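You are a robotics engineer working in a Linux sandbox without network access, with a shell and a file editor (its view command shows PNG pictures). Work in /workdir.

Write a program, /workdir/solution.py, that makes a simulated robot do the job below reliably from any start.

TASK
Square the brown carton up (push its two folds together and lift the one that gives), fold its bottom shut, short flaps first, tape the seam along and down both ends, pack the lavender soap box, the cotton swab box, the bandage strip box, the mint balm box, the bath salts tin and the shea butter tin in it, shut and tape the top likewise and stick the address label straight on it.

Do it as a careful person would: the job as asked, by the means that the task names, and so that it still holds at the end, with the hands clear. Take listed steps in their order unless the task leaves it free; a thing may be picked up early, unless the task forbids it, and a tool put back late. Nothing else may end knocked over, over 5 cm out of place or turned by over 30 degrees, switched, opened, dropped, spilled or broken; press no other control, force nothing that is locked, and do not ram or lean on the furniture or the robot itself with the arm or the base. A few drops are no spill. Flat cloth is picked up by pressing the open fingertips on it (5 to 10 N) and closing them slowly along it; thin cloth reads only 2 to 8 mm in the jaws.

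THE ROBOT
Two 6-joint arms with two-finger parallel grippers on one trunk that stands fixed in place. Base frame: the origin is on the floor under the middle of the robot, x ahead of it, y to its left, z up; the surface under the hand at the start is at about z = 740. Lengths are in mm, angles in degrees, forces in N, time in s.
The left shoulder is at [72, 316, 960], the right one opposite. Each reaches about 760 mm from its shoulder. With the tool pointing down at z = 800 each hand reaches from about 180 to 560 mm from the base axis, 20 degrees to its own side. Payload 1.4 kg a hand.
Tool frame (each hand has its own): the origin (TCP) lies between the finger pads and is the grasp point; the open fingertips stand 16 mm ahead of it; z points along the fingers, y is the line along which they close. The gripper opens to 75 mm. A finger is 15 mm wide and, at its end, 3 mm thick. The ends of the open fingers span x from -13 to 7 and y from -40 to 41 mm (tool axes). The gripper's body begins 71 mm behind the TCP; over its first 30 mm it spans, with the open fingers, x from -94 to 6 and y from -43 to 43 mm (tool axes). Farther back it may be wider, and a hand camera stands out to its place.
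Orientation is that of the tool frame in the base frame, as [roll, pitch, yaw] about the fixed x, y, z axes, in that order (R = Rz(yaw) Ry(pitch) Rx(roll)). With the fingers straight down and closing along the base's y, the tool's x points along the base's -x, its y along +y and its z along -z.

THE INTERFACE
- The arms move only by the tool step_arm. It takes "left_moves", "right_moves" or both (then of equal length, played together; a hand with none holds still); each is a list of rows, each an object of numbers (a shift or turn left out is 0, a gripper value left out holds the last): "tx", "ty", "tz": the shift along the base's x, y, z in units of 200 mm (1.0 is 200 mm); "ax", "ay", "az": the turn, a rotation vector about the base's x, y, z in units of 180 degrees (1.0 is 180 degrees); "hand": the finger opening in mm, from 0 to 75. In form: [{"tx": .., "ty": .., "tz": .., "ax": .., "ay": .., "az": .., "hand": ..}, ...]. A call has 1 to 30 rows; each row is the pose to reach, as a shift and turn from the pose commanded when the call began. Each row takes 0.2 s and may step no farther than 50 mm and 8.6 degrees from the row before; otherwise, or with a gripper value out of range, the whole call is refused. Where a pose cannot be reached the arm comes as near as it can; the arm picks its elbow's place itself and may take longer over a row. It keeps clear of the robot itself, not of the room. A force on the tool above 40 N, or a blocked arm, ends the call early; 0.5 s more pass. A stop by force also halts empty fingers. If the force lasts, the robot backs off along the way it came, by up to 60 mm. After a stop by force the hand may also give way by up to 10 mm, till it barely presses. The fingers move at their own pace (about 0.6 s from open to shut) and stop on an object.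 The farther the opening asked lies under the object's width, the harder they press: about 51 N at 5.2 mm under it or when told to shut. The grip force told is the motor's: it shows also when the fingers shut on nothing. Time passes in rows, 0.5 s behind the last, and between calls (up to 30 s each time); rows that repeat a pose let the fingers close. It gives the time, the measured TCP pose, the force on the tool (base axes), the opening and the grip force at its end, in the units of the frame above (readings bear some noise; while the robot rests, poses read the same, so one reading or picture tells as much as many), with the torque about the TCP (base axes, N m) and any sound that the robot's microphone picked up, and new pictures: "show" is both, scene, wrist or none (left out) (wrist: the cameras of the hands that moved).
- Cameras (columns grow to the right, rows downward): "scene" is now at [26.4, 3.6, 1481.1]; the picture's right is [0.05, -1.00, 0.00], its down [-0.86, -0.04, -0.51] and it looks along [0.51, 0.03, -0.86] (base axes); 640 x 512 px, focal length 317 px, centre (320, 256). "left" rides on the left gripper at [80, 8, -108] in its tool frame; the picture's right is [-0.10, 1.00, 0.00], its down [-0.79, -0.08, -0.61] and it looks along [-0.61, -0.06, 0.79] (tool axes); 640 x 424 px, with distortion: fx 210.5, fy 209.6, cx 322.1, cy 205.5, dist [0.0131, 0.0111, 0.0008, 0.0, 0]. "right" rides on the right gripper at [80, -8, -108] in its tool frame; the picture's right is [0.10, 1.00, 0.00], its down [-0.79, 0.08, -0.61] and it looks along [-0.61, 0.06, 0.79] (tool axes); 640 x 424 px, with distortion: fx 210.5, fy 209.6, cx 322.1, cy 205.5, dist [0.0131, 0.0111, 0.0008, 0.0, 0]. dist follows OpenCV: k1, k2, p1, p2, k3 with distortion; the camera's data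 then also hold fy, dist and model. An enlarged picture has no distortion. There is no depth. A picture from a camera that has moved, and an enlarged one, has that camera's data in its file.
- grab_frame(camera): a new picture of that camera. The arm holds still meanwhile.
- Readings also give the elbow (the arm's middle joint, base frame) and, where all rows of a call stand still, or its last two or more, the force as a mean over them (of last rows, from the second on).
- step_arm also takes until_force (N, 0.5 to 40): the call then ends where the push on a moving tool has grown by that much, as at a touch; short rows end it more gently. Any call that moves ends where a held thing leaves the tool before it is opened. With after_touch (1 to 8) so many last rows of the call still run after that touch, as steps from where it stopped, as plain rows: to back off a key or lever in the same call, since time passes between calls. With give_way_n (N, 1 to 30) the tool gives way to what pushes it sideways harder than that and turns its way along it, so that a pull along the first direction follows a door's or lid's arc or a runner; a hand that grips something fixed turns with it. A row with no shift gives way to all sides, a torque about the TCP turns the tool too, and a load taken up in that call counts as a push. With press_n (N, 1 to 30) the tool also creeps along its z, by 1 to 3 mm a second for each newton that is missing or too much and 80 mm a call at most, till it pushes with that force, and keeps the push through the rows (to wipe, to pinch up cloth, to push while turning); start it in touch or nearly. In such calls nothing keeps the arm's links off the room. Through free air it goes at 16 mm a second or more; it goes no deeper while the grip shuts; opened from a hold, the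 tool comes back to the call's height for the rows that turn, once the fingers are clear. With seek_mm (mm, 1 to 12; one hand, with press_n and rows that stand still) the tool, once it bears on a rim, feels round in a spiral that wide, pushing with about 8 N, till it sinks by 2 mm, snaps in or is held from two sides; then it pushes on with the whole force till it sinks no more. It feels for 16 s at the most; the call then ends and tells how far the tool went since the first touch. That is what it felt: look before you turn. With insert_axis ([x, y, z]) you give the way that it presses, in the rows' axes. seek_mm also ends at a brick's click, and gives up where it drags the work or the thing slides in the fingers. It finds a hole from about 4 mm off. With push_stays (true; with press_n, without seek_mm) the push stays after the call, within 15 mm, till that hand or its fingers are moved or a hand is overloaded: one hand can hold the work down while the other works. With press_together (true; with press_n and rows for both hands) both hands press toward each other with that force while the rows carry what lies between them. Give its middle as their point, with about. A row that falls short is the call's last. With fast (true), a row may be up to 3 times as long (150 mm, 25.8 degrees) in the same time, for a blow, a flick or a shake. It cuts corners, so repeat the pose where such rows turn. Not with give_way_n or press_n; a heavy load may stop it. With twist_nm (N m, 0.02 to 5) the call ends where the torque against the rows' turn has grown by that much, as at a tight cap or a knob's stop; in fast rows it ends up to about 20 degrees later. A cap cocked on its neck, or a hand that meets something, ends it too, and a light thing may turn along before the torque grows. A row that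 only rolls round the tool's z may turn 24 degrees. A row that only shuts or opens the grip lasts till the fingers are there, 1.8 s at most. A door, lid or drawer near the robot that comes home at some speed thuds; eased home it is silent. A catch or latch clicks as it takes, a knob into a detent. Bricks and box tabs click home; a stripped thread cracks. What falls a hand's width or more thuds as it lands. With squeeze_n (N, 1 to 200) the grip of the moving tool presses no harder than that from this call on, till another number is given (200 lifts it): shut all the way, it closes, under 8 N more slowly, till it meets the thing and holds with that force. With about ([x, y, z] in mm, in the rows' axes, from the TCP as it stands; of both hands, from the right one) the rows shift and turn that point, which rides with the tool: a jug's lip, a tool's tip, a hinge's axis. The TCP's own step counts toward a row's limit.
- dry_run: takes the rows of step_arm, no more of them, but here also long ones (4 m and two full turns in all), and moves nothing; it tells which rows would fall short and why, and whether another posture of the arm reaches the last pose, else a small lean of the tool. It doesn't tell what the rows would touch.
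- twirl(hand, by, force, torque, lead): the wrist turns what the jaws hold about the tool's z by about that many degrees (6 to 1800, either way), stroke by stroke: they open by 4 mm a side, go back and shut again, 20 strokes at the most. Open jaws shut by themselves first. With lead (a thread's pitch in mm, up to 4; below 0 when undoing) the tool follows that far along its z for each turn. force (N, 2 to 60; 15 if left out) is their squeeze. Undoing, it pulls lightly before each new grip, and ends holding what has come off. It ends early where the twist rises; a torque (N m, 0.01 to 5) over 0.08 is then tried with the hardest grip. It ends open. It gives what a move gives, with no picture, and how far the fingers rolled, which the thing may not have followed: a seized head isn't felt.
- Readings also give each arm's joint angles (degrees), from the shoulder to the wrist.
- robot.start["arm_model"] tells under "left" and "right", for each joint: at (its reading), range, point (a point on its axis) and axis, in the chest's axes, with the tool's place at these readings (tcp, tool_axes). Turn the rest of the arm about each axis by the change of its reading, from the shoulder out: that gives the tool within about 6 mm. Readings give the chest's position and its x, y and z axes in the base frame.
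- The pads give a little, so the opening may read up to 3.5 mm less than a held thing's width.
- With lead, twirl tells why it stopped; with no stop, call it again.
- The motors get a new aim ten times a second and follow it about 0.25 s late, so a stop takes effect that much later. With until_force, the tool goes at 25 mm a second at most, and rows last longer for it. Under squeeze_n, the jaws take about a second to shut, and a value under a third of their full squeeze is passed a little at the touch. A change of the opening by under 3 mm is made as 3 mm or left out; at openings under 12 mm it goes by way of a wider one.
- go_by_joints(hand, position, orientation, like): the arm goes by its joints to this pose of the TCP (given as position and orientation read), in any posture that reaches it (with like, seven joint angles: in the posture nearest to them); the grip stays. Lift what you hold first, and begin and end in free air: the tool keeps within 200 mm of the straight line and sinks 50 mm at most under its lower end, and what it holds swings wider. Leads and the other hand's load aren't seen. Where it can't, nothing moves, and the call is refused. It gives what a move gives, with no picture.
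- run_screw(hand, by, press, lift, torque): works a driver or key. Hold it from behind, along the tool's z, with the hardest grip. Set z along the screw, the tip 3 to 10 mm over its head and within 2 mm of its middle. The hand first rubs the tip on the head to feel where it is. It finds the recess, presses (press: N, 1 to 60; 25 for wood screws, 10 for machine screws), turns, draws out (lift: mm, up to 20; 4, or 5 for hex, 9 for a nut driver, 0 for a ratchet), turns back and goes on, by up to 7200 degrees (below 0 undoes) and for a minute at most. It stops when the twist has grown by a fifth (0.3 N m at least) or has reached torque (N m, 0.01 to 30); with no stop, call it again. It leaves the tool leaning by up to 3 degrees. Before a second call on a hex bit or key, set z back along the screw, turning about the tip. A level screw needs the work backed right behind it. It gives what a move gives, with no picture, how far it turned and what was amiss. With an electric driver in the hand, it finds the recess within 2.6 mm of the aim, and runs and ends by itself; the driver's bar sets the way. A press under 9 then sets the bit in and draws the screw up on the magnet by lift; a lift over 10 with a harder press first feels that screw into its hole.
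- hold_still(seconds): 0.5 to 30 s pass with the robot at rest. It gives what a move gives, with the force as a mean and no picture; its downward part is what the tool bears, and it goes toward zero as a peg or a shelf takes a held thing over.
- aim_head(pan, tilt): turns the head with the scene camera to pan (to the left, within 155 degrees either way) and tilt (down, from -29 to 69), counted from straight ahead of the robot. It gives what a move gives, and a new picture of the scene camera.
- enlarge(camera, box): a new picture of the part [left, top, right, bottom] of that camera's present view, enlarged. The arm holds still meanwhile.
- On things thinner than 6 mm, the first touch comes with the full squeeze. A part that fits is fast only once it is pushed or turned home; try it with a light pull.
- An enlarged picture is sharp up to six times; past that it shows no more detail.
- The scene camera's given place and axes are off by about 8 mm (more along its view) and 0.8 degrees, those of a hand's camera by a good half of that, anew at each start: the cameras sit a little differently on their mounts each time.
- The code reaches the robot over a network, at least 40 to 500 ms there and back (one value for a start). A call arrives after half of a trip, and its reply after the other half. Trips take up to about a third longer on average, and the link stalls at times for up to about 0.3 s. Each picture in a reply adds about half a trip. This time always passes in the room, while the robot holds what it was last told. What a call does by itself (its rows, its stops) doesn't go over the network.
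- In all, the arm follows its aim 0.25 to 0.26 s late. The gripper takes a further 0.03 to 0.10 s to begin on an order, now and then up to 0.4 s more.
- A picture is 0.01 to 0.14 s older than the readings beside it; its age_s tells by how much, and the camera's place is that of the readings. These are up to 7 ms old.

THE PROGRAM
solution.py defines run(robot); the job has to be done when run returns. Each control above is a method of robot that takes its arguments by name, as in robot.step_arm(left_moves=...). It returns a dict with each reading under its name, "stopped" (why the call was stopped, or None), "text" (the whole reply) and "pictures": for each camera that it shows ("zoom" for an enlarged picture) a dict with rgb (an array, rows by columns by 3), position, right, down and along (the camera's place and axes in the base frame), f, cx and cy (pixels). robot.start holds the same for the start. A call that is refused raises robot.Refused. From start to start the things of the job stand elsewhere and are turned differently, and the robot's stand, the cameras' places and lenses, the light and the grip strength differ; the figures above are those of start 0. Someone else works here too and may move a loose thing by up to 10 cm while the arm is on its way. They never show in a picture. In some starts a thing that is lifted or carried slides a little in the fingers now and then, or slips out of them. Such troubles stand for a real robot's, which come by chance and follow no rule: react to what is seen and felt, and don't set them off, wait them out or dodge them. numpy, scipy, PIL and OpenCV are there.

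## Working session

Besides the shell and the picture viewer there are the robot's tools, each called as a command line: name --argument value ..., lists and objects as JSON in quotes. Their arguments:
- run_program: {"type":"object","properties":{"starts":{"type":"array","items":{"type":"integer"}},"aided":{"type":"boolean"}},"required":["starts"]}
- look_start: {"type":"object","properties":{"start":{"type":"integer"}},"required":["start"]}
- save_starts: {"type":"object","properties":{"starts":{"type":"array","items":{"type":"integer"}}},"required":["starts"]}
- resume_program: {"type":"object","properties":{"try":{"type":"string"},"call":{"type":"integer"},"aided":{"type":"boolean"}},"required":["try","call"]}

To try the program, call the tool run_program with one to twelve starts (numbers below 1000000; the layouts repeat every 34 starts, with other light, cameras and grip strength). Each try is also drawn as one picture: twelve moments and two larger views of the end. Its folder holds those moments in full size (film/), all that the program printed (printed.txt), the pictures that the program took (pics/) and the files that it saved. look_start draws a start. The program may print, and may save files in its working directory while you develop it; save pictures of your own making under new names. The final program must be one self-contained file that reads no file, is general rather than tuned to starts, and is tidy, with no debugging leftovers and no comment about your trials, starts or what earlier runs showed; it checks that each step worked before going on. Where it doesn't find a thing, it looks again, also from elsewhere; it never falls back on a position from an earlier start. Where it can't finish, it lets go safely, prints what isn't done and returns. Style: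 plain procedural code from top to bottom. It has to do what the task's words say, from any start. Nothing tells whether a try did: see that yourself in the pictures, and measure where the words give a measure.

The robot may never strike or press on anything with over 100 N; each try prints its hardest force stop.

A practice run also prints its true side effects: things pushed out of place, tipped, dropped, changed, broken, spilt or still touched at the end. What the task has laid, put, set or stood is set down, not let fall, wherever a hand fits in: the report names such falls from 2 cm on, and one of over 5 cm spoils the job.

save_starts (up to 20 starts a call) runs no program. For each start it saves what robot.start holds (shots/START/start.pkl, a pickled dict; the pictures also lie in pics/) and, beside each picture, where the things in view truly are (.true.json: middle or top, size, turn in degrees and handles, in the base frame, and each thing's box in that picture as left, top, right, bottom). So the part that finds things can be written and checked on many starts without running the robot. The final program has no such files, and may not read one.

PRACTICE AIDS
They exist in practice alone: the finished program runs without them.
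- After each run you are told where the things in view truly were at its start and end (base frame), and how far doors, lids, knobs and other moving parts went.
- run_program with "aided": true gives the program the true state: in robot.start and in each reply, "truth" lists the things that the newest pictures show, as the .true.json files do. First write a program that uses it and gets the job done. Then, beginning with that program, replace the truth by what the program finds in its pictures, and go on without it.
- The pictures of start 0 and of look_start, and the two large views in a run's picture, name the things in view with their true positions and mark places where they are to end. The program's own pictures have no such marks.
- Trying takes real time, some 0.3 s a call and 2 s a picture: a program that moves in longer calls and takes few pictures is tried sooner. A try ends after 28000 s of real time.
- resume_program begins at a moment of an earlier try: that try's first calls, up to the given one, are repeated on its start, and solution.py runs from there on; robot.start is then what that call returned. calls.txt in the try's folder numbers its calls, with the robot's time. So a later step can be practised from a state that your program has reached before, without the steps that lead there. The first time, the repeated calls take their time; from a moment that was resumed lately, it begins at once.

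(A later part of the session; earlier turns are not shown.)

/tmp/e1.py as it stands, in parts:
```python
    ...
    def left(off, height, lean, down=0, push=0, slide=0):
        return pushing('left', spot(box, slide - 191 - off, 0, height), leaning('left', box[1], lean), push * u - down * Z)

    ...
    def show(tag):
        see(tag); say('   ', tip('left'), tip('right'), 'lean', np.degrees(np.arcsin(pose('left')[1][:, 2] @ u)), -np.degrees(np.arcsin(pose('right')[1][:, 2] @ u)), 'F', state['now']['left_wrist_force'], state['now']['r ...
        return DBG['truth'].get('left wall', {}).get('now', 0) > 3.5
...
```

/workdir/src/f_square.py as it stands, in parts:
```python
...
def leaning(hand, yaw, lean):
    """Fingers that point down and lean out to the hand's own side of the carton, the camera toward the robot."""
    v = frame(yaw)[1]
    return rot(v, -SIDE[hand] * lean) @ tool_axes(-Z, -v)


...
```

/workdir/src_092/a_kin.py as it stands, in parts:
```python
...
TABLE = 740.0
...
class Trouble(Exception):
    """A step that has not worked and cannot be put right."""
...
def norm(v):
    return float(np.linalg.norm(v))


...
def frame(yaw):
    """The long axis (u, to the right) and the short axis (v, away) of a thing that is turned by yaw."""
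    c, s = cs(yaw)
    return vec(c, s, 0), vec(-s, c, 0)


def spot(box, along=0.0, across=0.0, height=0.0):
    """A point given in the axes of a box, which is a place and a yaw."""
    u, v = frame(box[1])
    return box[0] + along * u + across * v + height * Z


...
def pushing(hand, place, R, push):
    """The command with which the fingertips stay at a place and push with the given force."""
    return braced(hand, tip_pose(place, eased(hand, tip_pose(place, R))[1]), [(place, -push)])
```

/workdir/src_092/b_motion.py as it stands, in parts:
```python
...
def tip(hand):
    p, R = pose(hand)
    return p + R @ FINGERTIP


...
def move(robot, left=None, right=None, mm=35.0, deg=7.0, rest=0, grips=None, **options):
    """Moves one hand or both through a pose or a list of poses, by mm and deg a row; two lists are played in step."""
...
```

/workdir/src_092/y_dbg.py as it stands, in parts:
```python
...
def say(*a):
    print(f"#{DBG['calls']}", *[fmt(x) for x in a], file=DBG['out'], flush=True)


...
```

```bash
cd /workdir/src; cut -c1-200 ../runs/101_start143/log.txt
```

```text
#65 == stage 2 squaring the carton up t=149
#67 start c[483 66 749] y-89.0 t3 lw=2 ltf=0 rbf=-0 lbf=0 btf=0
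#67     [485.5 168.5 740.9] [488.7 -184.9 761.3] lean 23.16 -2.83 F [5 25.2 5] [1.9 -25.8 -0.2]
#69 lean -1 c[483 66 749] y-89.0 t3 lw=2 ltf=0 rbf=-0 lbf=0 btf=0
#69     [485.5 168.5 740.9] [487.6 -185.3 762.4] lean 23.16 0.08 F [4.2 24.3 5.1] [6.7 -21.2 0.1]
#71 lean 3 c[483 66 749] y-89.0 t3 lw=2 ltf=0 rbf=-0 lbf=0 btf=0
#71     [485.5 168.5 740.8] [487.4 -184.6 762.9] lean 23.16 4.55 F [3.2 25 5.6] [4.1 -21.9 1.5]
#73 lean 7 c[483 66 750] y-89.0 t3 lw=2 ltf=0 rbf=-0 lbf=0 btf=0
#73     [485.5 168.5 740.8] [487.1 -184.3 764.9] lean 23.15 8.33 F [1.8 26.1 4.9] [1.5 -21.1 1.6]
#75 lean 11 c[483 66 749] y-90.0 t3 lw=2 ltf=0 rbf=-0 lbf=0 btf=0
#75     [485.5 168.6 740.8] [485.9 -184.1 762.5] lean 23.16 12.62 F [2.8 26.1 5.1] [4.2 -21 -0.5]
#77 lean 15 c[483 66 750] y-90.0 t3 lw=2 ltf=0 rbf=-0 lbf=0 ftf=0
#77     [485.5 168.6 740.8] [486.1 -184.1 764.6] lean 23.05 16.52 F [2.7 25 6] [-0.3 -21.5 1.4]
#79 lean 19 c[483 66 751] y-90.0 t4 lw=2 ltf=0 rbf=-0 lbf=0 ftf=0
#79     [485.5 168.6 740.8] [486.2 -183.9 766.3] lean 23.05 20.61 F [2.3 24.6 5.7] [-2.4 -21.8 1.6]
#81 lean 23 c[483 66 750] y-90.0 t4 lw=2 ltf=0 rbf=-0 lbf=0 ftf=0
#81     [485.5 168.6 740.8] [485.3 -184 766.1] lean 23.05 24.52 F [1.8 24.2 6.3] [-6.5 -20.9 1.4]
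#83 lean 27 c[483 66 751] y-90.0 t4 lw=2 ltf=0 lbf=0 rbf=-0 ftf=0
#83     [485.5 168.6 740.8] [485.4 -183.6 768] lean 23.05 28.92 F [1.6 24.3 5] [-1.8 -21.4 2.9]
#83 STOPPED end
#84 END c[483 66 751] y-90.0 t4 lw=2 ltf=0 lbf=0 rbf=-0 ftf=0
#84 END [530 -448 824] y-90.0 t0 [503 -322 778] y0.0 t0
```

```bash
cd /workdir/src; cp /tmp/head0.py /tmp/trial.py; cat >> /tmp/trial.py <<'E'
    box, shift = BOX, 115
    u, v = frame(box[1])
    def L(off, h, lean, push=0, down=0): return left(off, h, lean, down, push)
    def Rr(off, h, lean, push=0, down=0): return pushing('right', spot(box, 191 + off, 0, h), leaning('right', box[1], lean), -push * u - down * Z)
    for hl, ll, hr, lr in TRIALS:
        move(robot, left=L(8, 14, ll), right=Rr(6, 14, lr), mm=8, grips={'left': 0, 'right': 0})
        move(robot, left=[L(8, 0, ll), L(8, -2, ll, 0, 6)], right=[Rr(6, 0, lr), Rr(6, -2, lr, 0, 6)], mm=6, rest=1)
        zl, zr = tip('left')[2] - TABLE, tip('right')[2] - TABLE
        cl, cr = zl + hl, zr + hr
        for _ in range(3):
            move(robot, left=L(8, cl, ll, 0, 5 * (hl == 0)), right=Rr(6, cr, lr, 0, 2 * (hr == 0)), mm=6, rest=1)
            cl += (hl > 0) * (zl + hl + TABLE - tip('left')[2]); cr += (hr > 0) * (zr + hr + TABLE - tip('right')[2])
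        say('TRIAL', hl, ll, hr, lr, 'z0', zl, zr, 'now', tip('left')[2] - TABLE - zl, tip('right')[2] - TABLE - zr)
        for f in (3, 10):
            move(robot, left=L(5, cl, ll, f, 5 * (hl == 0)), right=Rr(-4, cr, lr, f, 2 * (hr == 0)), mm=5, rest=1)
            say('  at', f, tip('left')[2] - TABLE - zl, tip('right')[2] - TABLE - zr, norm(tip('left') - tip('right')))
        for f in (10, 14, 18, 21, 24):
            move(robot, left=L(5, cl, ll, f, 5 * (hl == 0) + 2), right=Rr(-6, cr + 18, lr, f), mm=4, rest=1)
            if show(f): raise Trouble('open')
        move(robot, left=L(5, cl, ll, 6), right=Rr(-4, cr + 2, lr, 6), mm=6)
        move(robot, left=L(9, cl + 1, ll), right=Rr(6, cr + 1, lr), mm=6)
    raise Trouble('end')
E
cp /tmp/trial.py /tmp/e1.py; echo "BOX = vec(489.3, -19.3, TABLE), -89.4; TRIALS = [(0,22,0,6),(0,22,4,14),(0,22,7,14)]
def slide_flat(robot): pass" >> /tmp/e1.py; python3 mk.py last=2 from=100_start143:2 /tmp/e1.py; sed -n '70,74p' ../runs/100_start143/calls.txt
```

```text
resume 100_start143 call 65
70 122.7 s step_arm
71 126.9 s step_arm
72 127.2 s enlarge
73 136.7 s step_arm
74 139.0 s step_arm
```

resume_program --try "100_start143" --call 73 --aided true

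```text
start 143: the program ran to its end; ended at 143 s after 3 calls; force stops 1, the hardest at 47 N; side effects: care carton left is still touched; care carton back is still touched; picture: runs/102_start143/film.png
truly, at the start (base frame, mm): brown carton middle [515.0, 59.0, 742.0], turned -96.0 degrees; lavender soap box middle [578.0, 444.0, 763.0], turned -92.0 degrees; brown carton inside top [473.0, 63.0, 818.0], turned -96.0 degrees; cotton swab box middle [574.0, 334.0, 764.0], turned -92.0 degrees; bandage strip box middle [493.0, 447.0, 762.0], turned -92.0 degrees; mint balm box middle [489.0, 337.0, 766.0], turned -92.0 degrees; bath salts tin middle [413.0, 450.0, 773.0], turned -92.0 degrees; shea butter tin middle [409.0, 340.0, 766.0], turned -92.0 degrees; address label middle [530.0, -448.0, 824.0], turned -90.0 degrees; brown carton back bottom flap middle [414.0, -82.0, 751.0], turned to 0.0 degrees (shut 90.0, open 0.0); brown carton right bottom flap middle [414.0, -117.0, 744.0], turned to -0.0 degrees (shut 90.0, open 0.0); brown carton front bottom flap middle [429.0, 68.0, 742.0], turned to 0.0 degrees (shut 90.0, open 0.0); brown carton left bottom flap middle [437.0, 102.0, 748.0], turned to 0.0 degrees (shut 90.0, open 0.0); brown carton back wall middle [500.0, -90.0, 751.0], turned to 178.0 degrees (shut 90.0, open 0.0); brown carton left wall middle [519.0, 94.0, 748.0], turned to 2.0 degrees (shut 90.0, open 0.0); brown carton back top flap middle [586.0, -99.0, 751.0], turned to 0.0 degrees (shut 90.0, open 0.0)
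truly, at the end (base frame, mm): brown carton middle [485.0, 57.0, 742.0], turned -89.0 degrees; lavender soap box middle [578.0, 444.0, 763.0], turned -92.0 degrees; brown carton inside top [443.0, 56.0, 818.0], turned -89.0 degrees; cotton swab box middle [574.0, 334.0, 764.0], turned -92.0 degrees; bandage strip box middle [493.0, 447.0, 762.0], turned -92.0 degrees; mint balm box middle [489.0, 337.0, 766.0], turned -92.0 degrees; bath salts tin middle [413.0, 450.0, 773.0], turned -92.0 degrees; shea butter tin middle [409.0, 340.0, 766.0], turned -92.0 degrees; address label middle [530.0, -448.0, 824.0], turned -90.0 degrees; brown carton left wall middle [484.0, 92.0, 748.0], turned to 2.0 degrees (shut 90.0, open 0.0); brown carton right wall middle [490.0, -128.0, 744.0], turned to 2.0 degrees (shut 90.0, open 0.0); brown carton left top flap middle [567.0, 94.0, 748.0], turned to 0.0 degrees (shut 90.0, open 0.0); red tape gun middle [503.0, -322.0, 778.0], turned 0.0 degrees; brown carton back wall middle [489.0, -93.0, 751.0], turned to 178.0 degrees (shut 90.0, open 0.0); brown carton left bottom flap middle [402.0, 90.0, 748.0], turned to 0.0 degrees (shut 90.0, open 0.0); brown carton right bottom flap middle [407.0, -130.0, 744.0], turned to -0.0 degrees (shut 90.0, open 0.0)
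truly, parts that move: brown carton back bottom flap turns from 90 (shut) to 0 (open) degrees: 0 at the start, 0 to 0 on the way, 0 at the end; brown carton right bottom flap turns from 90 (shut) to 0 (open) degrees: -0 at the start, -0 to -0 on the way, -0 at the end; brown carton front bottom flap turns from 90 (shut) to 0 (open) degrees: 0 at the start, 0 to 0 on the way, 0 at the end; brown carton left bottom flap turns from 90 (shut) to 0 (open) degrees: 0 at the start, 0 to 0 on the way, 0 at the end; brown carton back wall turns from 90 (shut) to 0 (open) degrees: 178 at the start, 178 to 178 on the way, 178 at the end; brown carton left wall turns from 90 (shut) to 0 (open) degrees: 2 at the start, 2 to 2.1 on the way, 2 at the end; brown carton back top flap turns from 90 (shut) to 0 (open) degrees: 0 at the start, 0 to 0 on the way, 0 at the end; brown carton left top flap turns from 90 (shut) to 0 (open) degrees: 0 at the start, 0 to 0 on the way, 0 at the end
Stopped at squaring the carton up: stopped in row 3 (left hand): the force on the tool passed its limit at 47 N (the readings are from after the stop); the commanded pose is now the measured one. Not done: squaring the carton up, standing it bottom up, folding the bottom shut, taping the bottom, turning it upright, packing, bringing it back, folding the top shut, taping the top, putting the tape gun back, sticking the label on.
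```

```bash
cd /workdir/src; cut -c1-170 ../runs/102_start143/log.txt
```

```text
#65 == stage 2 squaring the carton up t=137
#66   !! right hand out of reach, approached as far as the arm can 
#67   !! stopped in row 3 (left hand): the force on the tool passed its limit at 47 N (the readings are from after the stop); the commanded pose is now the mea 
#67 STOPPED stopped in row 3 (left hand): the force on the tool passed its limit at 47 N (the readings are from after the stop); the commanded pose is now the measured on
#68 END c[485 57 742] y-89.0 t0 lw=2 ltf=0 lbf=0 rbf=-0 ftf=0
#68 END [530 -448 824] y-90.0 t0 [503 -322 778] y0.0 t0
```

```bash
cd /workdir; cat src/f_square.py
```

```text
# ---------------------------------------------------------------- squaring the carton up and turning it over

def leaning(hand, yaw, lean):
    """Fingers that point down and lean out to the hand's own side of the carton, the camera toward the robot."""
    v = frame(yaw)[1]
    return rot(v, -SIDE[hand] * lean) @ tool_axes(-Z, -v)


def slide_flat(robot):
    """Slides the flat carton under two fingertips to where both its folds have room."""
    def press(hand, t, height, down, drag=0):
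        place, start, end = (spot(partway(box, goal, s), 3 - 90 * SIDE[hand], -25, 12 + height) for s in (t, 0, 1))
        return pushing(hand, place, leaning(hand, -90, 35), drag * (end - start) / max(20, norm(end - start)) - down * Z)
    label, board = state['label'][0], state['board']
    corner = min(spot(board, *a)[1] for a, _ in rectangle(*board[2][:2], 0))
    goal = vec(min(490, label[0] + 15), np.clip(corner - 208, label[1] + 406, label[1] + 428), TABLE), -90
    for slack in (6, 6, 8, 10, 14, 14):
        box = state['carton']
        if close_to(box, goal, slack + 8, slack / 1.5) and abs(box[0][1] - goal[0][1]) < slack:
            return
        move_both(robot, press, [(0, 170, 0), (0, 30, 0)], grips={'left': 0, 'right': 0})
        move_both(robot, press, [(0, -2, 0), (0, -2, 6)], mm=8)
        move_both(robot, press, [(t, -2, 6, 4) for t in np.linspace(0, 1, 5)], mm=12, rest=1)
        hands('dragged'); say([tip(h) - spot(goal, 3 - 90 * SIDE[h], -25, 12) for h in SIDE])  # dbg
        lead(robot, **{hand: press(hand, 1, 0, 0) for hand in SIDE}, mm=6, rest=1)
        say([tip(h) - spot(goal, 3 - 90 * SIDE[h], -25, 12) for h in SIDE])  # dbg
        hands('dragged')  # dbg
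        move_both(robot, press, [(1, -3, 0), (1, 50, 0)], mm=12)
        park(robot)
        state['carton'] = goal
        find_carton(robot, mm=130, deg=28)
    raise Trouble('the flat carton does not slide')


def open_tube(robot):
    """Pushes the two folds together, lifts the right one and bends the tube past square, so that it springs back to square.
    The right finger leans in at first: bearing on the fold's lower edge, it would lock the carton flat."""
    def left(off, height, lean, down=0, push=0, slide=0):
        return pushing('left', spot(box, slide - 191 - off, 0, height), leaning('left', box[1], lean), push * u - down * Z)

    def right(angle, push, slide=0, off=0, down=0):
        along = 35 + slide + off + 154 * cs(angle)[0] + np.interp(angle, [0, 90, 135], [2, 5, 24])
        height = 154 * cs(angle)[1] + np.interp(angle, [0, 40, 90, 135], [low, -8, -18, -16])
        way = -rot(v, -angle * np.interp(angle, [90, 135], [0.2, 0.45])) @ u
        R = rot(Z, 20 * (angle == 0 and off > 0)) @ leaning('right', box[1], np.interp(angle, [15, 60], [-5, 20]))
        return pushing('right', spot(box, along, 0, height), R, push * way - down * Z)

    def expect_span(length, what):
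        say('  span', norm(tip('left') - tip('right')), length)  # dbg
        if abs(norm(tip('left') - tip('right')) - length) > 18:
            move(robot, left=left(6, 0, 22), right=right(3, 2), mm=8)
            raise Mishap(what)
    slide_flat(robot)
    box, low, shift = state['carton'], -3, 115
    u, v = frame(box[1])
    move(robot, left=[left(6, h, 22) for h in (120, 20)], right=[up(right(0, 0, off=12), h) for h in (125, 25)], grips={'left': 0, 'right': 0})
    move(robot, left=[left(6, 0, 22), left(6, -2, 22, 6)], right=[right(0, 0, off=12, down=f) for f in (0, 6)], mm=6, rest=1)
    low = np.clip(tip('right')[2] - TABLE + 1, -6, 4)
    hands('down'); say(low)  # dbg
    move(robot, right=[up(right(0, 0, off=12), 1), right(0, 3, -8)], mm=6)
    for force, span in (9, 370), (24, 356):
        move(robot, left=left(6, -1, 22, 5, force - 1), right=right(0, force, -8, down=2), mm=6, rest=1)
        hands('squeezed')  # dbg
        expect_span(span, 'the fingertips have missed the folds')
    move(robot, right=right(9, 24, -8), mm=3, rest=1)
    hands('9'); see('9')  # dbg
    stages = ((20, 19), (35, 11), (50, 7), (68, 5))
    move(robot, left=[left(6, -1, 22, 5, f) for _, f in stages], right=[right(a, f, -8) for a, f in stages], mm=7, rest=1)
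    hands('68')  # dbg
    expect_span(310, 'the carton tilts but does not open')
    see('68')  # dbg
    move(robot, left=[left(4, 14, 22, 0, 4), left(0, 14, 30, 0, 4, 0.6 * shift), left(0, 14, 55, 0, 4, shift)],
         right=[right(68, 4, -6), right(68, 4, 0.6 * shift), right(72, 4, shift)], mm=10, deg=4, rest=1)
    move(robot, left=left(2, 9, 55, 0, 6, shift), right=[right(a, 6, shift) for a in (75, 90, 105)], mm=8, rest=1)
    move(robot, right=[right(a, 7, shift) for a in (120, 135)], mm=8, rest=1)
    hands('135'); see('135')  # dbg
    wait(robot, 8)
    move(robot, left=left(8, 10, 55, slide=shift), right=[right(120, 3, shift), right(100, 0, shift, 4), right(85, 0, shift, 20)], mm=10)
    move(robot, left=[left(40, 30, 55, slide=shift), left(110, 200, 40, slide=shift)], right=up(right(85, 0, shift, 60), 130))
    park(robot)
    state['carton'] = spot(box, shift - 77), box[1]


def stand_up(robot, goal):
    """The left hand takes the lying carton by its upper near flap and stands it on its far end, at the goal."""
    box, depth = state['carton'], min(LYING[state['shape']][1], 246)
    edges = (spot(box, 0, depth / 2), box[1]), (spot(goal, 8, -80), goal[1])

    def hold(t, turn, tool_turn, back=0, lift=0):
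        edge, yaw = partway(*edges, t)
        u, v = frame(yaw)
        R = rot(u, -tool_turn) @ tool_axes(u + v, -u)
        return edge + rot(u, -turn) @ ((22 - depth) * v + 154 * Z - 15 * u) - back * R[:, 2] + lift * Z, R
    move(robot, left=[hold(0, 0, 24, 70, 70), hold(0, 0, 14, 55, 4)], grips={'left': 50}, rest=1)
    move(robot, left=hold(0, 0, 14, 0, 4), mm=12, rest=1)
    hands('at flap', ['left'])  # dbg
    pinch_flap(robot, 30)
    hands('gripped', ['left']); see('gripped')  # dbg
    way = [hold(min(1, 1.4 * t), 86 * t, max(14, 86 * t), 0, 28 * min(1, 4 * t, 4.3 - 4 * t)) for t in np.linspace(0.1, 1, 10)]
    move(robot, left=way, mm=15, deg=4)
    move(robot, left=hold(1, 90, 86, 0, -5), mm=6, rest=1)
    state['carton'] = goal
    hands('down', ['left']); see('down')  # dbg
    grip(robot, 'left', 40)
    move(robot, left=hold(1, 90, 86, 70), mm=15)
    park(robot, 'left')


def closing_place():
    """Where the carton stands best for shutting it, clear of the card, the boards and the table's edge."""
    label = state['label'][0]
    return vec(np.clip(470, label[0] - 100, label[0] - 5), max(-30, label[1] + 342), TABLE), -66
```

```bash
cd /workdir; cat src/mk.py; cat /tmp/head0.py; echo ------; cat /tmp/trial.py; echo -----; cat /tmp/e1.py | tail -8; cat src/y_dbg.py; cat src/z_run.py; wc src/*.py
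```

```text
#!/usr/bin/env python3
"""mk.py final | mk.py [last=N] [quiet] [from=RUN_DIR:STAGE] [extra.py]"""
import sys, glob, base64, pickle, re, py_compile, os
os.chdir('/workdir/src')
args = sys.argv[1:]
parts = sorted(f for f in glob.glob('[a-x]_*.py'))
text = ''.join(open(f).read() for f in parts)
main = open('z_run.py').read()
if 'final' in args:
    text = ''.join(l for l in (text + main).splitlines(True) if not l.rstrip().endswith('# dbg'))
    text = text.rstrip() + '\n'
else:
    text += open('y_dbg.py').read() + main
    for a in args:
        if a.startswith('last='): text += f"\nDBG['last'] = {int(a[5:])}\n"
        elif a == 'quiet': text += "\nDBG['quiet'] = True\n"
        elif a.startswith('from='):
            d, i = a[5:].split(':')
            d = (glob.glob(f'/workdir/runs/{d}') or glob.glob(f'/workdir/runs/{d}*'))[0]
            raw = open(f'{d}/ck{i}.pkl', 'rb').read()
            text += f"\nDBG['resume'] = {base64.b64encode(raw)!r}\n"
            print('resume', os.path.basename(d), 'call', pickle.loads(raw)['_call'])
        else: text += '\n' + open(a).read()
open('/workdir/solution.py', 'w').write(text)
py_compile.compile('/workdir/solution.py', doraise=True)
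os.system('python3 -m pyflakes /workdir/solution.py 2>/dev/null')
LEAN = [-5]
def let_go(robot): pass
def attempt(robot, action, *d): action(robot, *d)
def open_tube(robot):
    """Pushes the two folds together, lifts the right one and bends the tube past square, so that it springs back to square.
    The right finger leans in at first: bearing on the fold's lower edge, it would lock the carton flat."""
    def left(off, height, lean, down=0, push=0, slide=0):
        return pushing('left', spot(box, slide - 191 - off, 0, height), leaning('left', box[1], lean), push * u - down * Z)

    def right(angle, push, slide=0, off=0, down=0):
        along = 35 + slide + off + 154 * cs(angle)[0] + np.interp(angle, [0, 90, 135], [2, 5, 24])
        height = 154 * cs(angle)[1] + np.interp(angle, [0, 40, 90, 135], [low, -8, -18, -16])
        way = -rot(v, -angle * np.interp(angle, [90, 135], [0.2, 0.45])) @ u
        R = rot(Z, 20 * (angle == 0 and off > 0)) @ leaning('right', box[1], np.interp(angle, [15, 60], [LEAN[0], 20]))
        return pushing('right', spot(box, along, 0, height), R, push * way - down * Z)

    def expect_span(length, what):
        say('  span', norm(tip('left') - tip('right')), length)  # dbg
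        if abs(norm(tip('left') - tip('right')) - length) > 18:
            move(robot, left=left(6, 0, 22), right=right(3, 2), mm=8)
            raise Mishap(what)
    def show(tag):
        see(tag); say('   ', tip('left'), tip('right'), 'lean', np.degrees(np.arcsin(pose('left')[1][:, 2] @ u)), -np.degrees(np.arcsin(pose('right')[1][:, 2] @ u)), 'F', state['now']['left_wrist_force'], state['now']['right_wrist_force'])
        return DBG['truth'].get('left wall', {}).get('now', 0) > 3.5
------
LEAN = [-5]
def let_go(robot): pass
def attempt(robot, action, *d): action(robot, *d)
def open_tube(robot):
    """Pushes the two folds together, lifts the right one and bends the tube past square, so that it springs back to square.
    The right finger leans in at first: bearing on the fold's lower edge, it would lock the carton flat."""
    def left(off, height, lean, down=0, push=0, slide=0):
        return pushing('left', spot(box, slide - 191 - off, 0, height), leaning('left', box[1], lean), push * u - down * Z)

    def right(angle, push, slide=0, off=0, down=0):
        along = 35 + slide + off + 154 * cs(angle)[0] + np.interp(angle, [0, 90, 135], [2, 5, 24])
        height = 154 * cs(angle)[1] + np.interp(angle, [0, 40, 90, 135], [low, -8, -18, -16])
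        way = -rot(v, -angle * np.interp(angle, [90, 135], [0.2, 0.45])) @ u
        R = rot(Z, 20 * (angle == 0 and off > 0)) @ leaning('right', box[1], np.interp(angle, [15, 60], [LEAN[0], 20]))
        return pushing('right', spot(box, along, 0, height), R, push * way - down * Z)

    def expect_span(length, what):
        say('  span', norm(tip('left') - tip('right')), length)  # dbg
        if abs(norm(tip('left') - tip('right')) - length) > 18:
            move(robot, left=left(6, 0, 22), right=right(3, 2), mm=8)
            raise Mishap(what)
    def show(tag):
        see(tag); say('   ', tip('left'), tip('right'), 'lean', np.degrees(np.arcsin(pose('left')[1][:, 2] @ u)), -np.degrees(np.arcsin(pose('right')[1][:, 2] @ u)), 'F', state['now']['left_wrist_force'], state['now']['right_wrist_force'])
        return DBG['truth'].get('left wall', {}).get('now', 0) > 3.5
    box, shift = BOX, 115
    u, v = frame(box[1])
    def L(off, h, lean, push=0, down=0): return left(off, h, lean, down, push)
    def Rr(off, h, lean, push=0, down=0): return pushing('right', spot(box, 191 + off, 0, h), leaning('right', box[1], lean), -push * u - down * Z)
    for hl, ll, hr, lr in TRIALS:
        move(robot, left=L(8, 14, ll), right=Rr(6, 14, lr), mm=8, grips={'left': 0, 'right': 0})
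        move(robot, left=[L(8, 0, ll), L(8, -2, ll, 0, 6)], right=[Rr(6, 0, lr), Rr(6, -2, lr, 0, 6)], mm=6, rest=1)
        zl, zr = tip('left')[2] - TABLE, tip('right')[2] - TABLE
        cl, cr = zl + hl, zr + hr
        for _ in range(3):
            move(robot, left=L(8, cl, ll, 0, 5 * (hl == 0)), right=Rr(6, cr, lr, 0, 2 * (hr == 0)), mm=6, rest=1)
            cl += (hl > 0) * (zl + hl + TABLE - tip('left')[2]); cr += (hr > 0) * (zr + hr + TABLE - tip('right')[2])
        say('TRIAL', hl, ll, hr, lr, 'z0', zl, zr, 'now', tip('left')[2] - TABLE - zl, tip('right')[2] - TABLE - zr)
        for f in (3, 10):
            move(robot, left=L(5, cl, ll, f, 5 * (hl == 0)), right=Rr(-4, cr, lr, f, 2 * (hr == 0)), mm=5, rest=1)
            say('  at', f, tip('left')[2] - TABLE - zl, tip('right')[2] - TABLE - zr, norm(tip('left') - tip('right')))
        for f in (10, 14, 18, 21, 24):
            move(robot, left=L(5, cl, ll, f, 5 * (hl == 0) + 2), right=Rr(-6, cr + 18, lr, f), mm=4, rest=1)
            if show(f): raise Trouble('open')
        move(robot, left=L(5, cl, ll, 6), right=Rr(-4, cr + 2, lr, 6), mm=6)
        move(robot, left=L(9, cl + 1, ll), right=Rr(6, cr + 1, lr), mm=6)
    raise Trouble('end')
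-----
        for f in (10, 14, 18, 21, 24):
            move(robot, left=L(5, cl, ll, f, 5 * (hl == 0) + 2), right=Rr(-6, cr + 18, lr, f), mm=4, rest=1)
            if show(f): raise Trouble('open')
        move(robot, left=L(5, cl, ll, 6), right=Rr(-4, cr + 2, lr, 6), mm=6)
        move(robot, left=L(9, cl + 1, ll), right=Rr(6, cr + 1, lr), mm=6)
    raise Trouble('end')
BOX = vec(489.3, -19.3, TABLE), -89.4; TRIALS = [(0,22,0,6),(0,22,4,14),(0,22,7,14)]
def slide_flat(robot): pass
# ---------------------------------------------------------------- debug harness (not in the final build)
import base64, pickle, time
np.set_printoptions(suppress=True, linewidth=200)
DBG = {'calls': 0, 'truth': {}, 'log': {}, 'first': 0, 'last': 999}


class Counting:
    def __init__(self, robot):
        self.robot, self.start, self.Refused = robot, robot.start, robot.Refused

    def __getattr__(self, name):
        def call(**k):
            DBG['calls'] += 1
            reply = getattr(self.robot, name)(**k)
            t = reply.get('truth')
            if t and reply.get('pictures'):
                DBG['truth'] = {x['name'].replace('brown carton ', ''): x for x in (t['things'] if isinstance(t, dict) else t)}
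                DBG['log'][DBG['calls']] = DBG['truth']
            return reply
        return call


def fmt(a):
    if isinstance(a, (np.ndarray, list, tuple)):
        try:
            return '[' + ' '.join(f'{x:.1f}'.rstrip('0').rstrip('.') for x in np.ravel(np.array(a, float))) + ']'
        except Exception:
            return str(a)
    if isinstance(a, dict):
        return f"{fmt(a['centre'])} y{a['yaw']} t{a['tilt']}"
    return f'{a:.2f}' if isinstance(a, (float, np.floating)) else str(a)


DBG['out'] = open('log.txt', 'w')


def say(*a):
    print(f"#{DBG['calls']}", *[fmt(x) for x in a], file=DBG['out'], flush=True)


def called(now, stopped):
    if stopped or now.get('heard'):
        say('  !!', str(stopped)[:150] if stopped else '', now.get('heard') or '')


def looked(reply):
    pass


def true_middle(shape):
    c = DBG['truth'].get('brown carton')
    if not c:
        return None
    p, yaw = vec(*c['centre']), c['yaw']
    v = frame(yaw)[1]
    if shape == 'flat':
        return p + 77 * frame(yaw)[0], yaw
    if shape == 'tube':
        return p, yaw
    if shape == 'one end shut':
        return p - 37 * v, yaw
    return p + (75 if p[2] > 840 else -75) * v, yaw


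def noted(name, p, yaw, *scores):
    t = true_middle(name) if name in LYING or isinstance(name, tuple) else (vec(*DBG['truth'][name]['centre']), DBG['truth'][name]['yaw']) if name in DBG['truth'] else None
    if p is None:
        say('  saw no', name, '' if t is None else t[0])
    else:
        say('  saw', str(name), p[:2], f'{yaw:.1f}', 'score', *scores, *([] if t is None else ['err', (p - t[0])[:2], f'{wrapped(yaw - t[1], 180):.1f}']))


def creases():
    c = DBG['truth'].get('brown carton')
    s = '' if c is None else f"c{fmt(c['centre'])} y{c['yaw']} t{c['tilt']} "
    return s + ' '.join(''.join(w[0] for w in k.split()) + f"={v['now']:.0f}" for k, v in DBG['truth'].items()
                        if 'now' in v and ('wall' not in k or k == 'left wall'))


def hands(tag='', which=('left', 'right')):
    s = ''
    for h in which:
        (p, R), (pa, Ra) = pose(h), aim(h)
        s += f" | {h[0]} p{fmt(p.round(0))} e{fmt((p - pa).round(0))} a{fmt(rotvec(R @ Ra.T).round(0))} F{fmt(np.round(state['now'][h + '_wrist_force']))} g{gap(h):.0f}"
    say(tag, s)


def see(tag, point=None, half=220):
    if DBG.get('quiet'):
        return
    look(DBG['robot'], state['carton'][0] + 120 * Z if point is None else point, half)
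    say(tag, creases())


def harness(robot):
    DBG['robot'] = Counting(robot)
    return DBG['robot']


def skipped(i, name):
    robot = DBG['robot']
    if i == 0 and 'resume' in DBG:
        saved = pickle.loads(base64.b64decode(DBG['resume']))
        DBG['first'], DBG['calls'] = saved.pop('_stage'), saved.pop('_call')
        state.update(saved)
    pickle.dump(DBG['log'], open('truth.pkl', 'wb'))
    if i < DBG['first'] or i > DBG['last'] + 1:
        return True
    if i > DBG['first']:
        wait(robot, 0.5)
        saved = {k: v for k, v in state.items() if k != 'now'}
        saved['wide'] = {k: v for k, v in state['wide'].items() if k != 'rgb'}
        pickle.dump({**saved, '_stage': i, '_call': DBG['calls']}, open(f'ck{i}.pkl', 'wb'))
    say(f"== stage {i} {name} t={state['now']['t']:.0f}")
    return i > DBG['last']


def finished():
    look_wide(DBG['robot'])
    say('END', creases()); say('END', DBG['truth'].get('address label'), DBG['truth'].get('red tape gun'))
    DBG['out'].close()
    if DBG.get('blind'):
        DBG['robot'].aim_head(pan=120, tilt=-25)
    pickle.dump(DBG['log'], open('truth.pkl', 'wb'))


def inside():
    t = true_middle((98, OPEN))
    if t:
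        say('  in:', *[f"{n[:4]}{fmt(((x['centre'] - level(t[0], FLOOR)) @ rot(Z, t[1])).round(0))}{wrapped(x['yaw'] - t[1], 180):.0f}/{x['tilt']}"
                       for n, x in DBG['truth'].items() if n in ITEMS and norm((x['centre'] - t[0])[:2]) < 130])


def dropping(robot, phase, way=None):
    """practice: DBG['drop'] = {item prefix: t}; t<0 drop after first lift; 0..1 on the way to the carton; >1 inside"""
    t = DBG.get('drop', {}).get(state['item'][:4])
    if t is None or phase != (0 if t < 0 else 1 if t <= 1 else 2):
        return
    del DBG['drop'][state['item'][:4]]
    if t > 1:
        move(robot, left=way[:int(t) + 1], mm=20, deg=5)
    elif t >= 0:
        move(robot, left=between(aim('left'), way[0], t), mm=25, deg=6)
    grip(robot, 'left', 75); wait(robot, 1); grip(robot, 'left', 0, squeeze_n=12)
    raise Mishap('practice drop')


# ---------------------------------------------------------------- the job

def let_go(robot):
    """Puts back what a hand still carries, opens the fingers a little and parks both hands."""
    for _ in range(3):
        try:
            if holds_item():
                set_down(robot, [up(state['taken from'], h) for h in (RIM + 30 - BOARD, 60, 2)])
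            for hand in ('left',) if holds_gun() else SIDE:
                p, R = pose(hand)
                move(robot, **{hand: (p, R)}, mm=12, rest=3, grips={hand: gap(hand) + 12})
                move(robot, **{hand: (p - 30 * R[:, 2], R)}, mm=12)
            park(robot, *('left',) if holds_gun() else SIDE)
            if holds_gun():
                lay_gun(robot)
            break
        except (Mishap, robot.Refused) as mishap:
            print(f'While letting go: {mishap}.')
    for key in ('flipped', 'taken from'):
        state.pop(key, None)


def attempt(robot, action, *details):
    """Whether an action has gone through without a mishap; after one, the hands are clear again."""
    try:
        action(robot, *details)
        return True
    except Mishap as mishap:
        print(f'Mishap: {mishap}.')
        say('MISHAP', mishap)  # dbg
        let_go(robot)
        return False


def reshape(robot, shape, action, *details):
    """Repeats an action on the carton till it shows the new shape."""
    for _ in range(5):
        before = state['shape']
        smooth = attempt(robot, action, *details)
        find_carton(robot, before, shape, mm=50 if smooth else 120, deg=16 if smooth else 32)
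        say(creases())  # dbg
        if state['shape'] == shape:
            return
    raise Trouble('the carton does not take its shape')


def survey(robot):
    look_wide(robot)
    label = find_label(robot, vec(500, -410), 140)
    state['label'] = label = find_label(robot, label[0], 20)
    state['gun'] = find_gun(robot, label[0] + vec(-120, 109, 0), 0)
    items = state['items'] = {name: find_item(robot, name, label[0] + vec(10, 805, 0), 220) for name in ITEMS}
    state['board'] = level(np.mean([box[0] for box in items.values()], 0), TABLE), items['cotton swab box'][1], (220, 260, BOARD - TABLE)
    state['carton'] = level(label[0] + vec(-20, 400, 0), TABLE), -90
    find_carton(robot, 'flat', mm=130, deg=28)


def square_up(robot):
    reshape(robot, 'tube', open_tube)


def stand_bottom_up(robot):
    reshape(robot, (BOTTOM_UP, OPEN), stand_up, closing_place())
    carry(robot, closing_place(), 25, 8)


def fold_shut(robot):
    height = state['shape'][0]
    reshape(robot, (height, CREASED), crease_short_flaps)
    reshape(robot, (height, FOLDED), fold_long_flaps)


def tape(robot):
    height = state['shape'][0]
    for _ in range(6):
        attempt(robot, tape_once)
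        find_carton(robot, (height, FOLDED), (height, SHUT))
        if state['shape'] == (height, SHUT) and tape_shows(robot):
            return
    raise Trouble('the tape does not hold')


def turn_upright(robot):
    place, yaw = packing_place()
    reshape(robot, 'one end shut', tip_over)
    reshape(robot, (UPRIGHT, OPEN), stand_up, (place, max(yaw, -120)))
    carry(robot, packing_place())


def pack(robot):
    items = state['items'] = {name: find_item(robot, name, state['board'][0], 170) for name in ITEMS}
    places = [a[0] + t * (b[0] - a[0]) for a, b in permutations(items.values(), 2) for t in (0, 1 / 3)]
    state['places'] = sorted(np.unique(places, axis=0), key=lambda place: norm(place - arm_base('left', AS_READ)[0]))
    state.update(slots={kind: list(slots) for kind, slots in SLOTS.items()}, jumbled=False, item=None)
    for _ in range(24):
        attempt(robot, pack_next)
        find_carton(robot, mm=30, deg=10)
        if state['item'] in items:
            attempt(robot, find_again, state['item'])
        inside()  # dbg
        if not items:
            lies_inside(robot, 'mint balm box')  # dbg
            return
    raise Trouble('the ' + ', the '.join(items) + ' could not be packed')


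def put_gun_back(robot):
    if not any(attempt(robot, shift_gun, state['gun home'], 20, 12) for _ in range(4)):
        raise Trouble('the tape gun does not stay in the hand')


def label_carton(robot):
    if not any(attempt(robot, stick_label) for _ in range(3)):
        raise Trouble('the label does not stay in the hand')


JOB = (('calibrating', calibrate), ('finding the things', survey), ('squaring the carton up', square_up),
       ('standing it bottom up', stand_bottom_up), ('folding the bottom shut', fold_shut), ('taping the bottom', tape),
       ('turning it upright', turn_upright), ('packing', pack), ('bringing it back', lambda robot: carry(robot, closing_place())),
       ('folding the top shut', fold_shut), ('taping the top', tape), ('putting the tape gun back', put_gun_back),
       ('sticking the label on', label_carton))


def run(robot):
    robot = harness(robot)  # dbg
    begin(robot)
    for number, (name, step) in enumerate(JOB):
        if skipped(number, name): continue  # dbg
        try:
            step(robot)
        except (Trouble, robot.Refused) as trouble:
            let_go(robot)
            print(f'Stopped at {name}: {trouble}. Not done: {", ".join(name for name, _ in JOB[number:])}.')
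            say('STOPPED', trouble)  # dbg
            break
    else: skipped(len(JOB), 'end')  # dbg
    finished()  # dbg
  196  1044  6642 src/a_kin.py
  140   787  5944 src/b_motion.py
  114   760  5546 src/c_vision.py
  106   900  6219 src/d_calib.py
  179  1538  9813 src/e_things.py
  114   958  6589 src/f_square.py
  126   809  6011 src/g_shut.py
  192  1186  8676 src/h_tape.py
   61   385  2981 src/i_turn.py
  252  1850 13083 src/j_pack.py
  113   777  5825 src/k_label.py
   26   126  1261 src/mk.py
  147   614  5261 src/y_dbg.py
  137   604  5377 src/z_run.py
 1903 12338 89228 total
```

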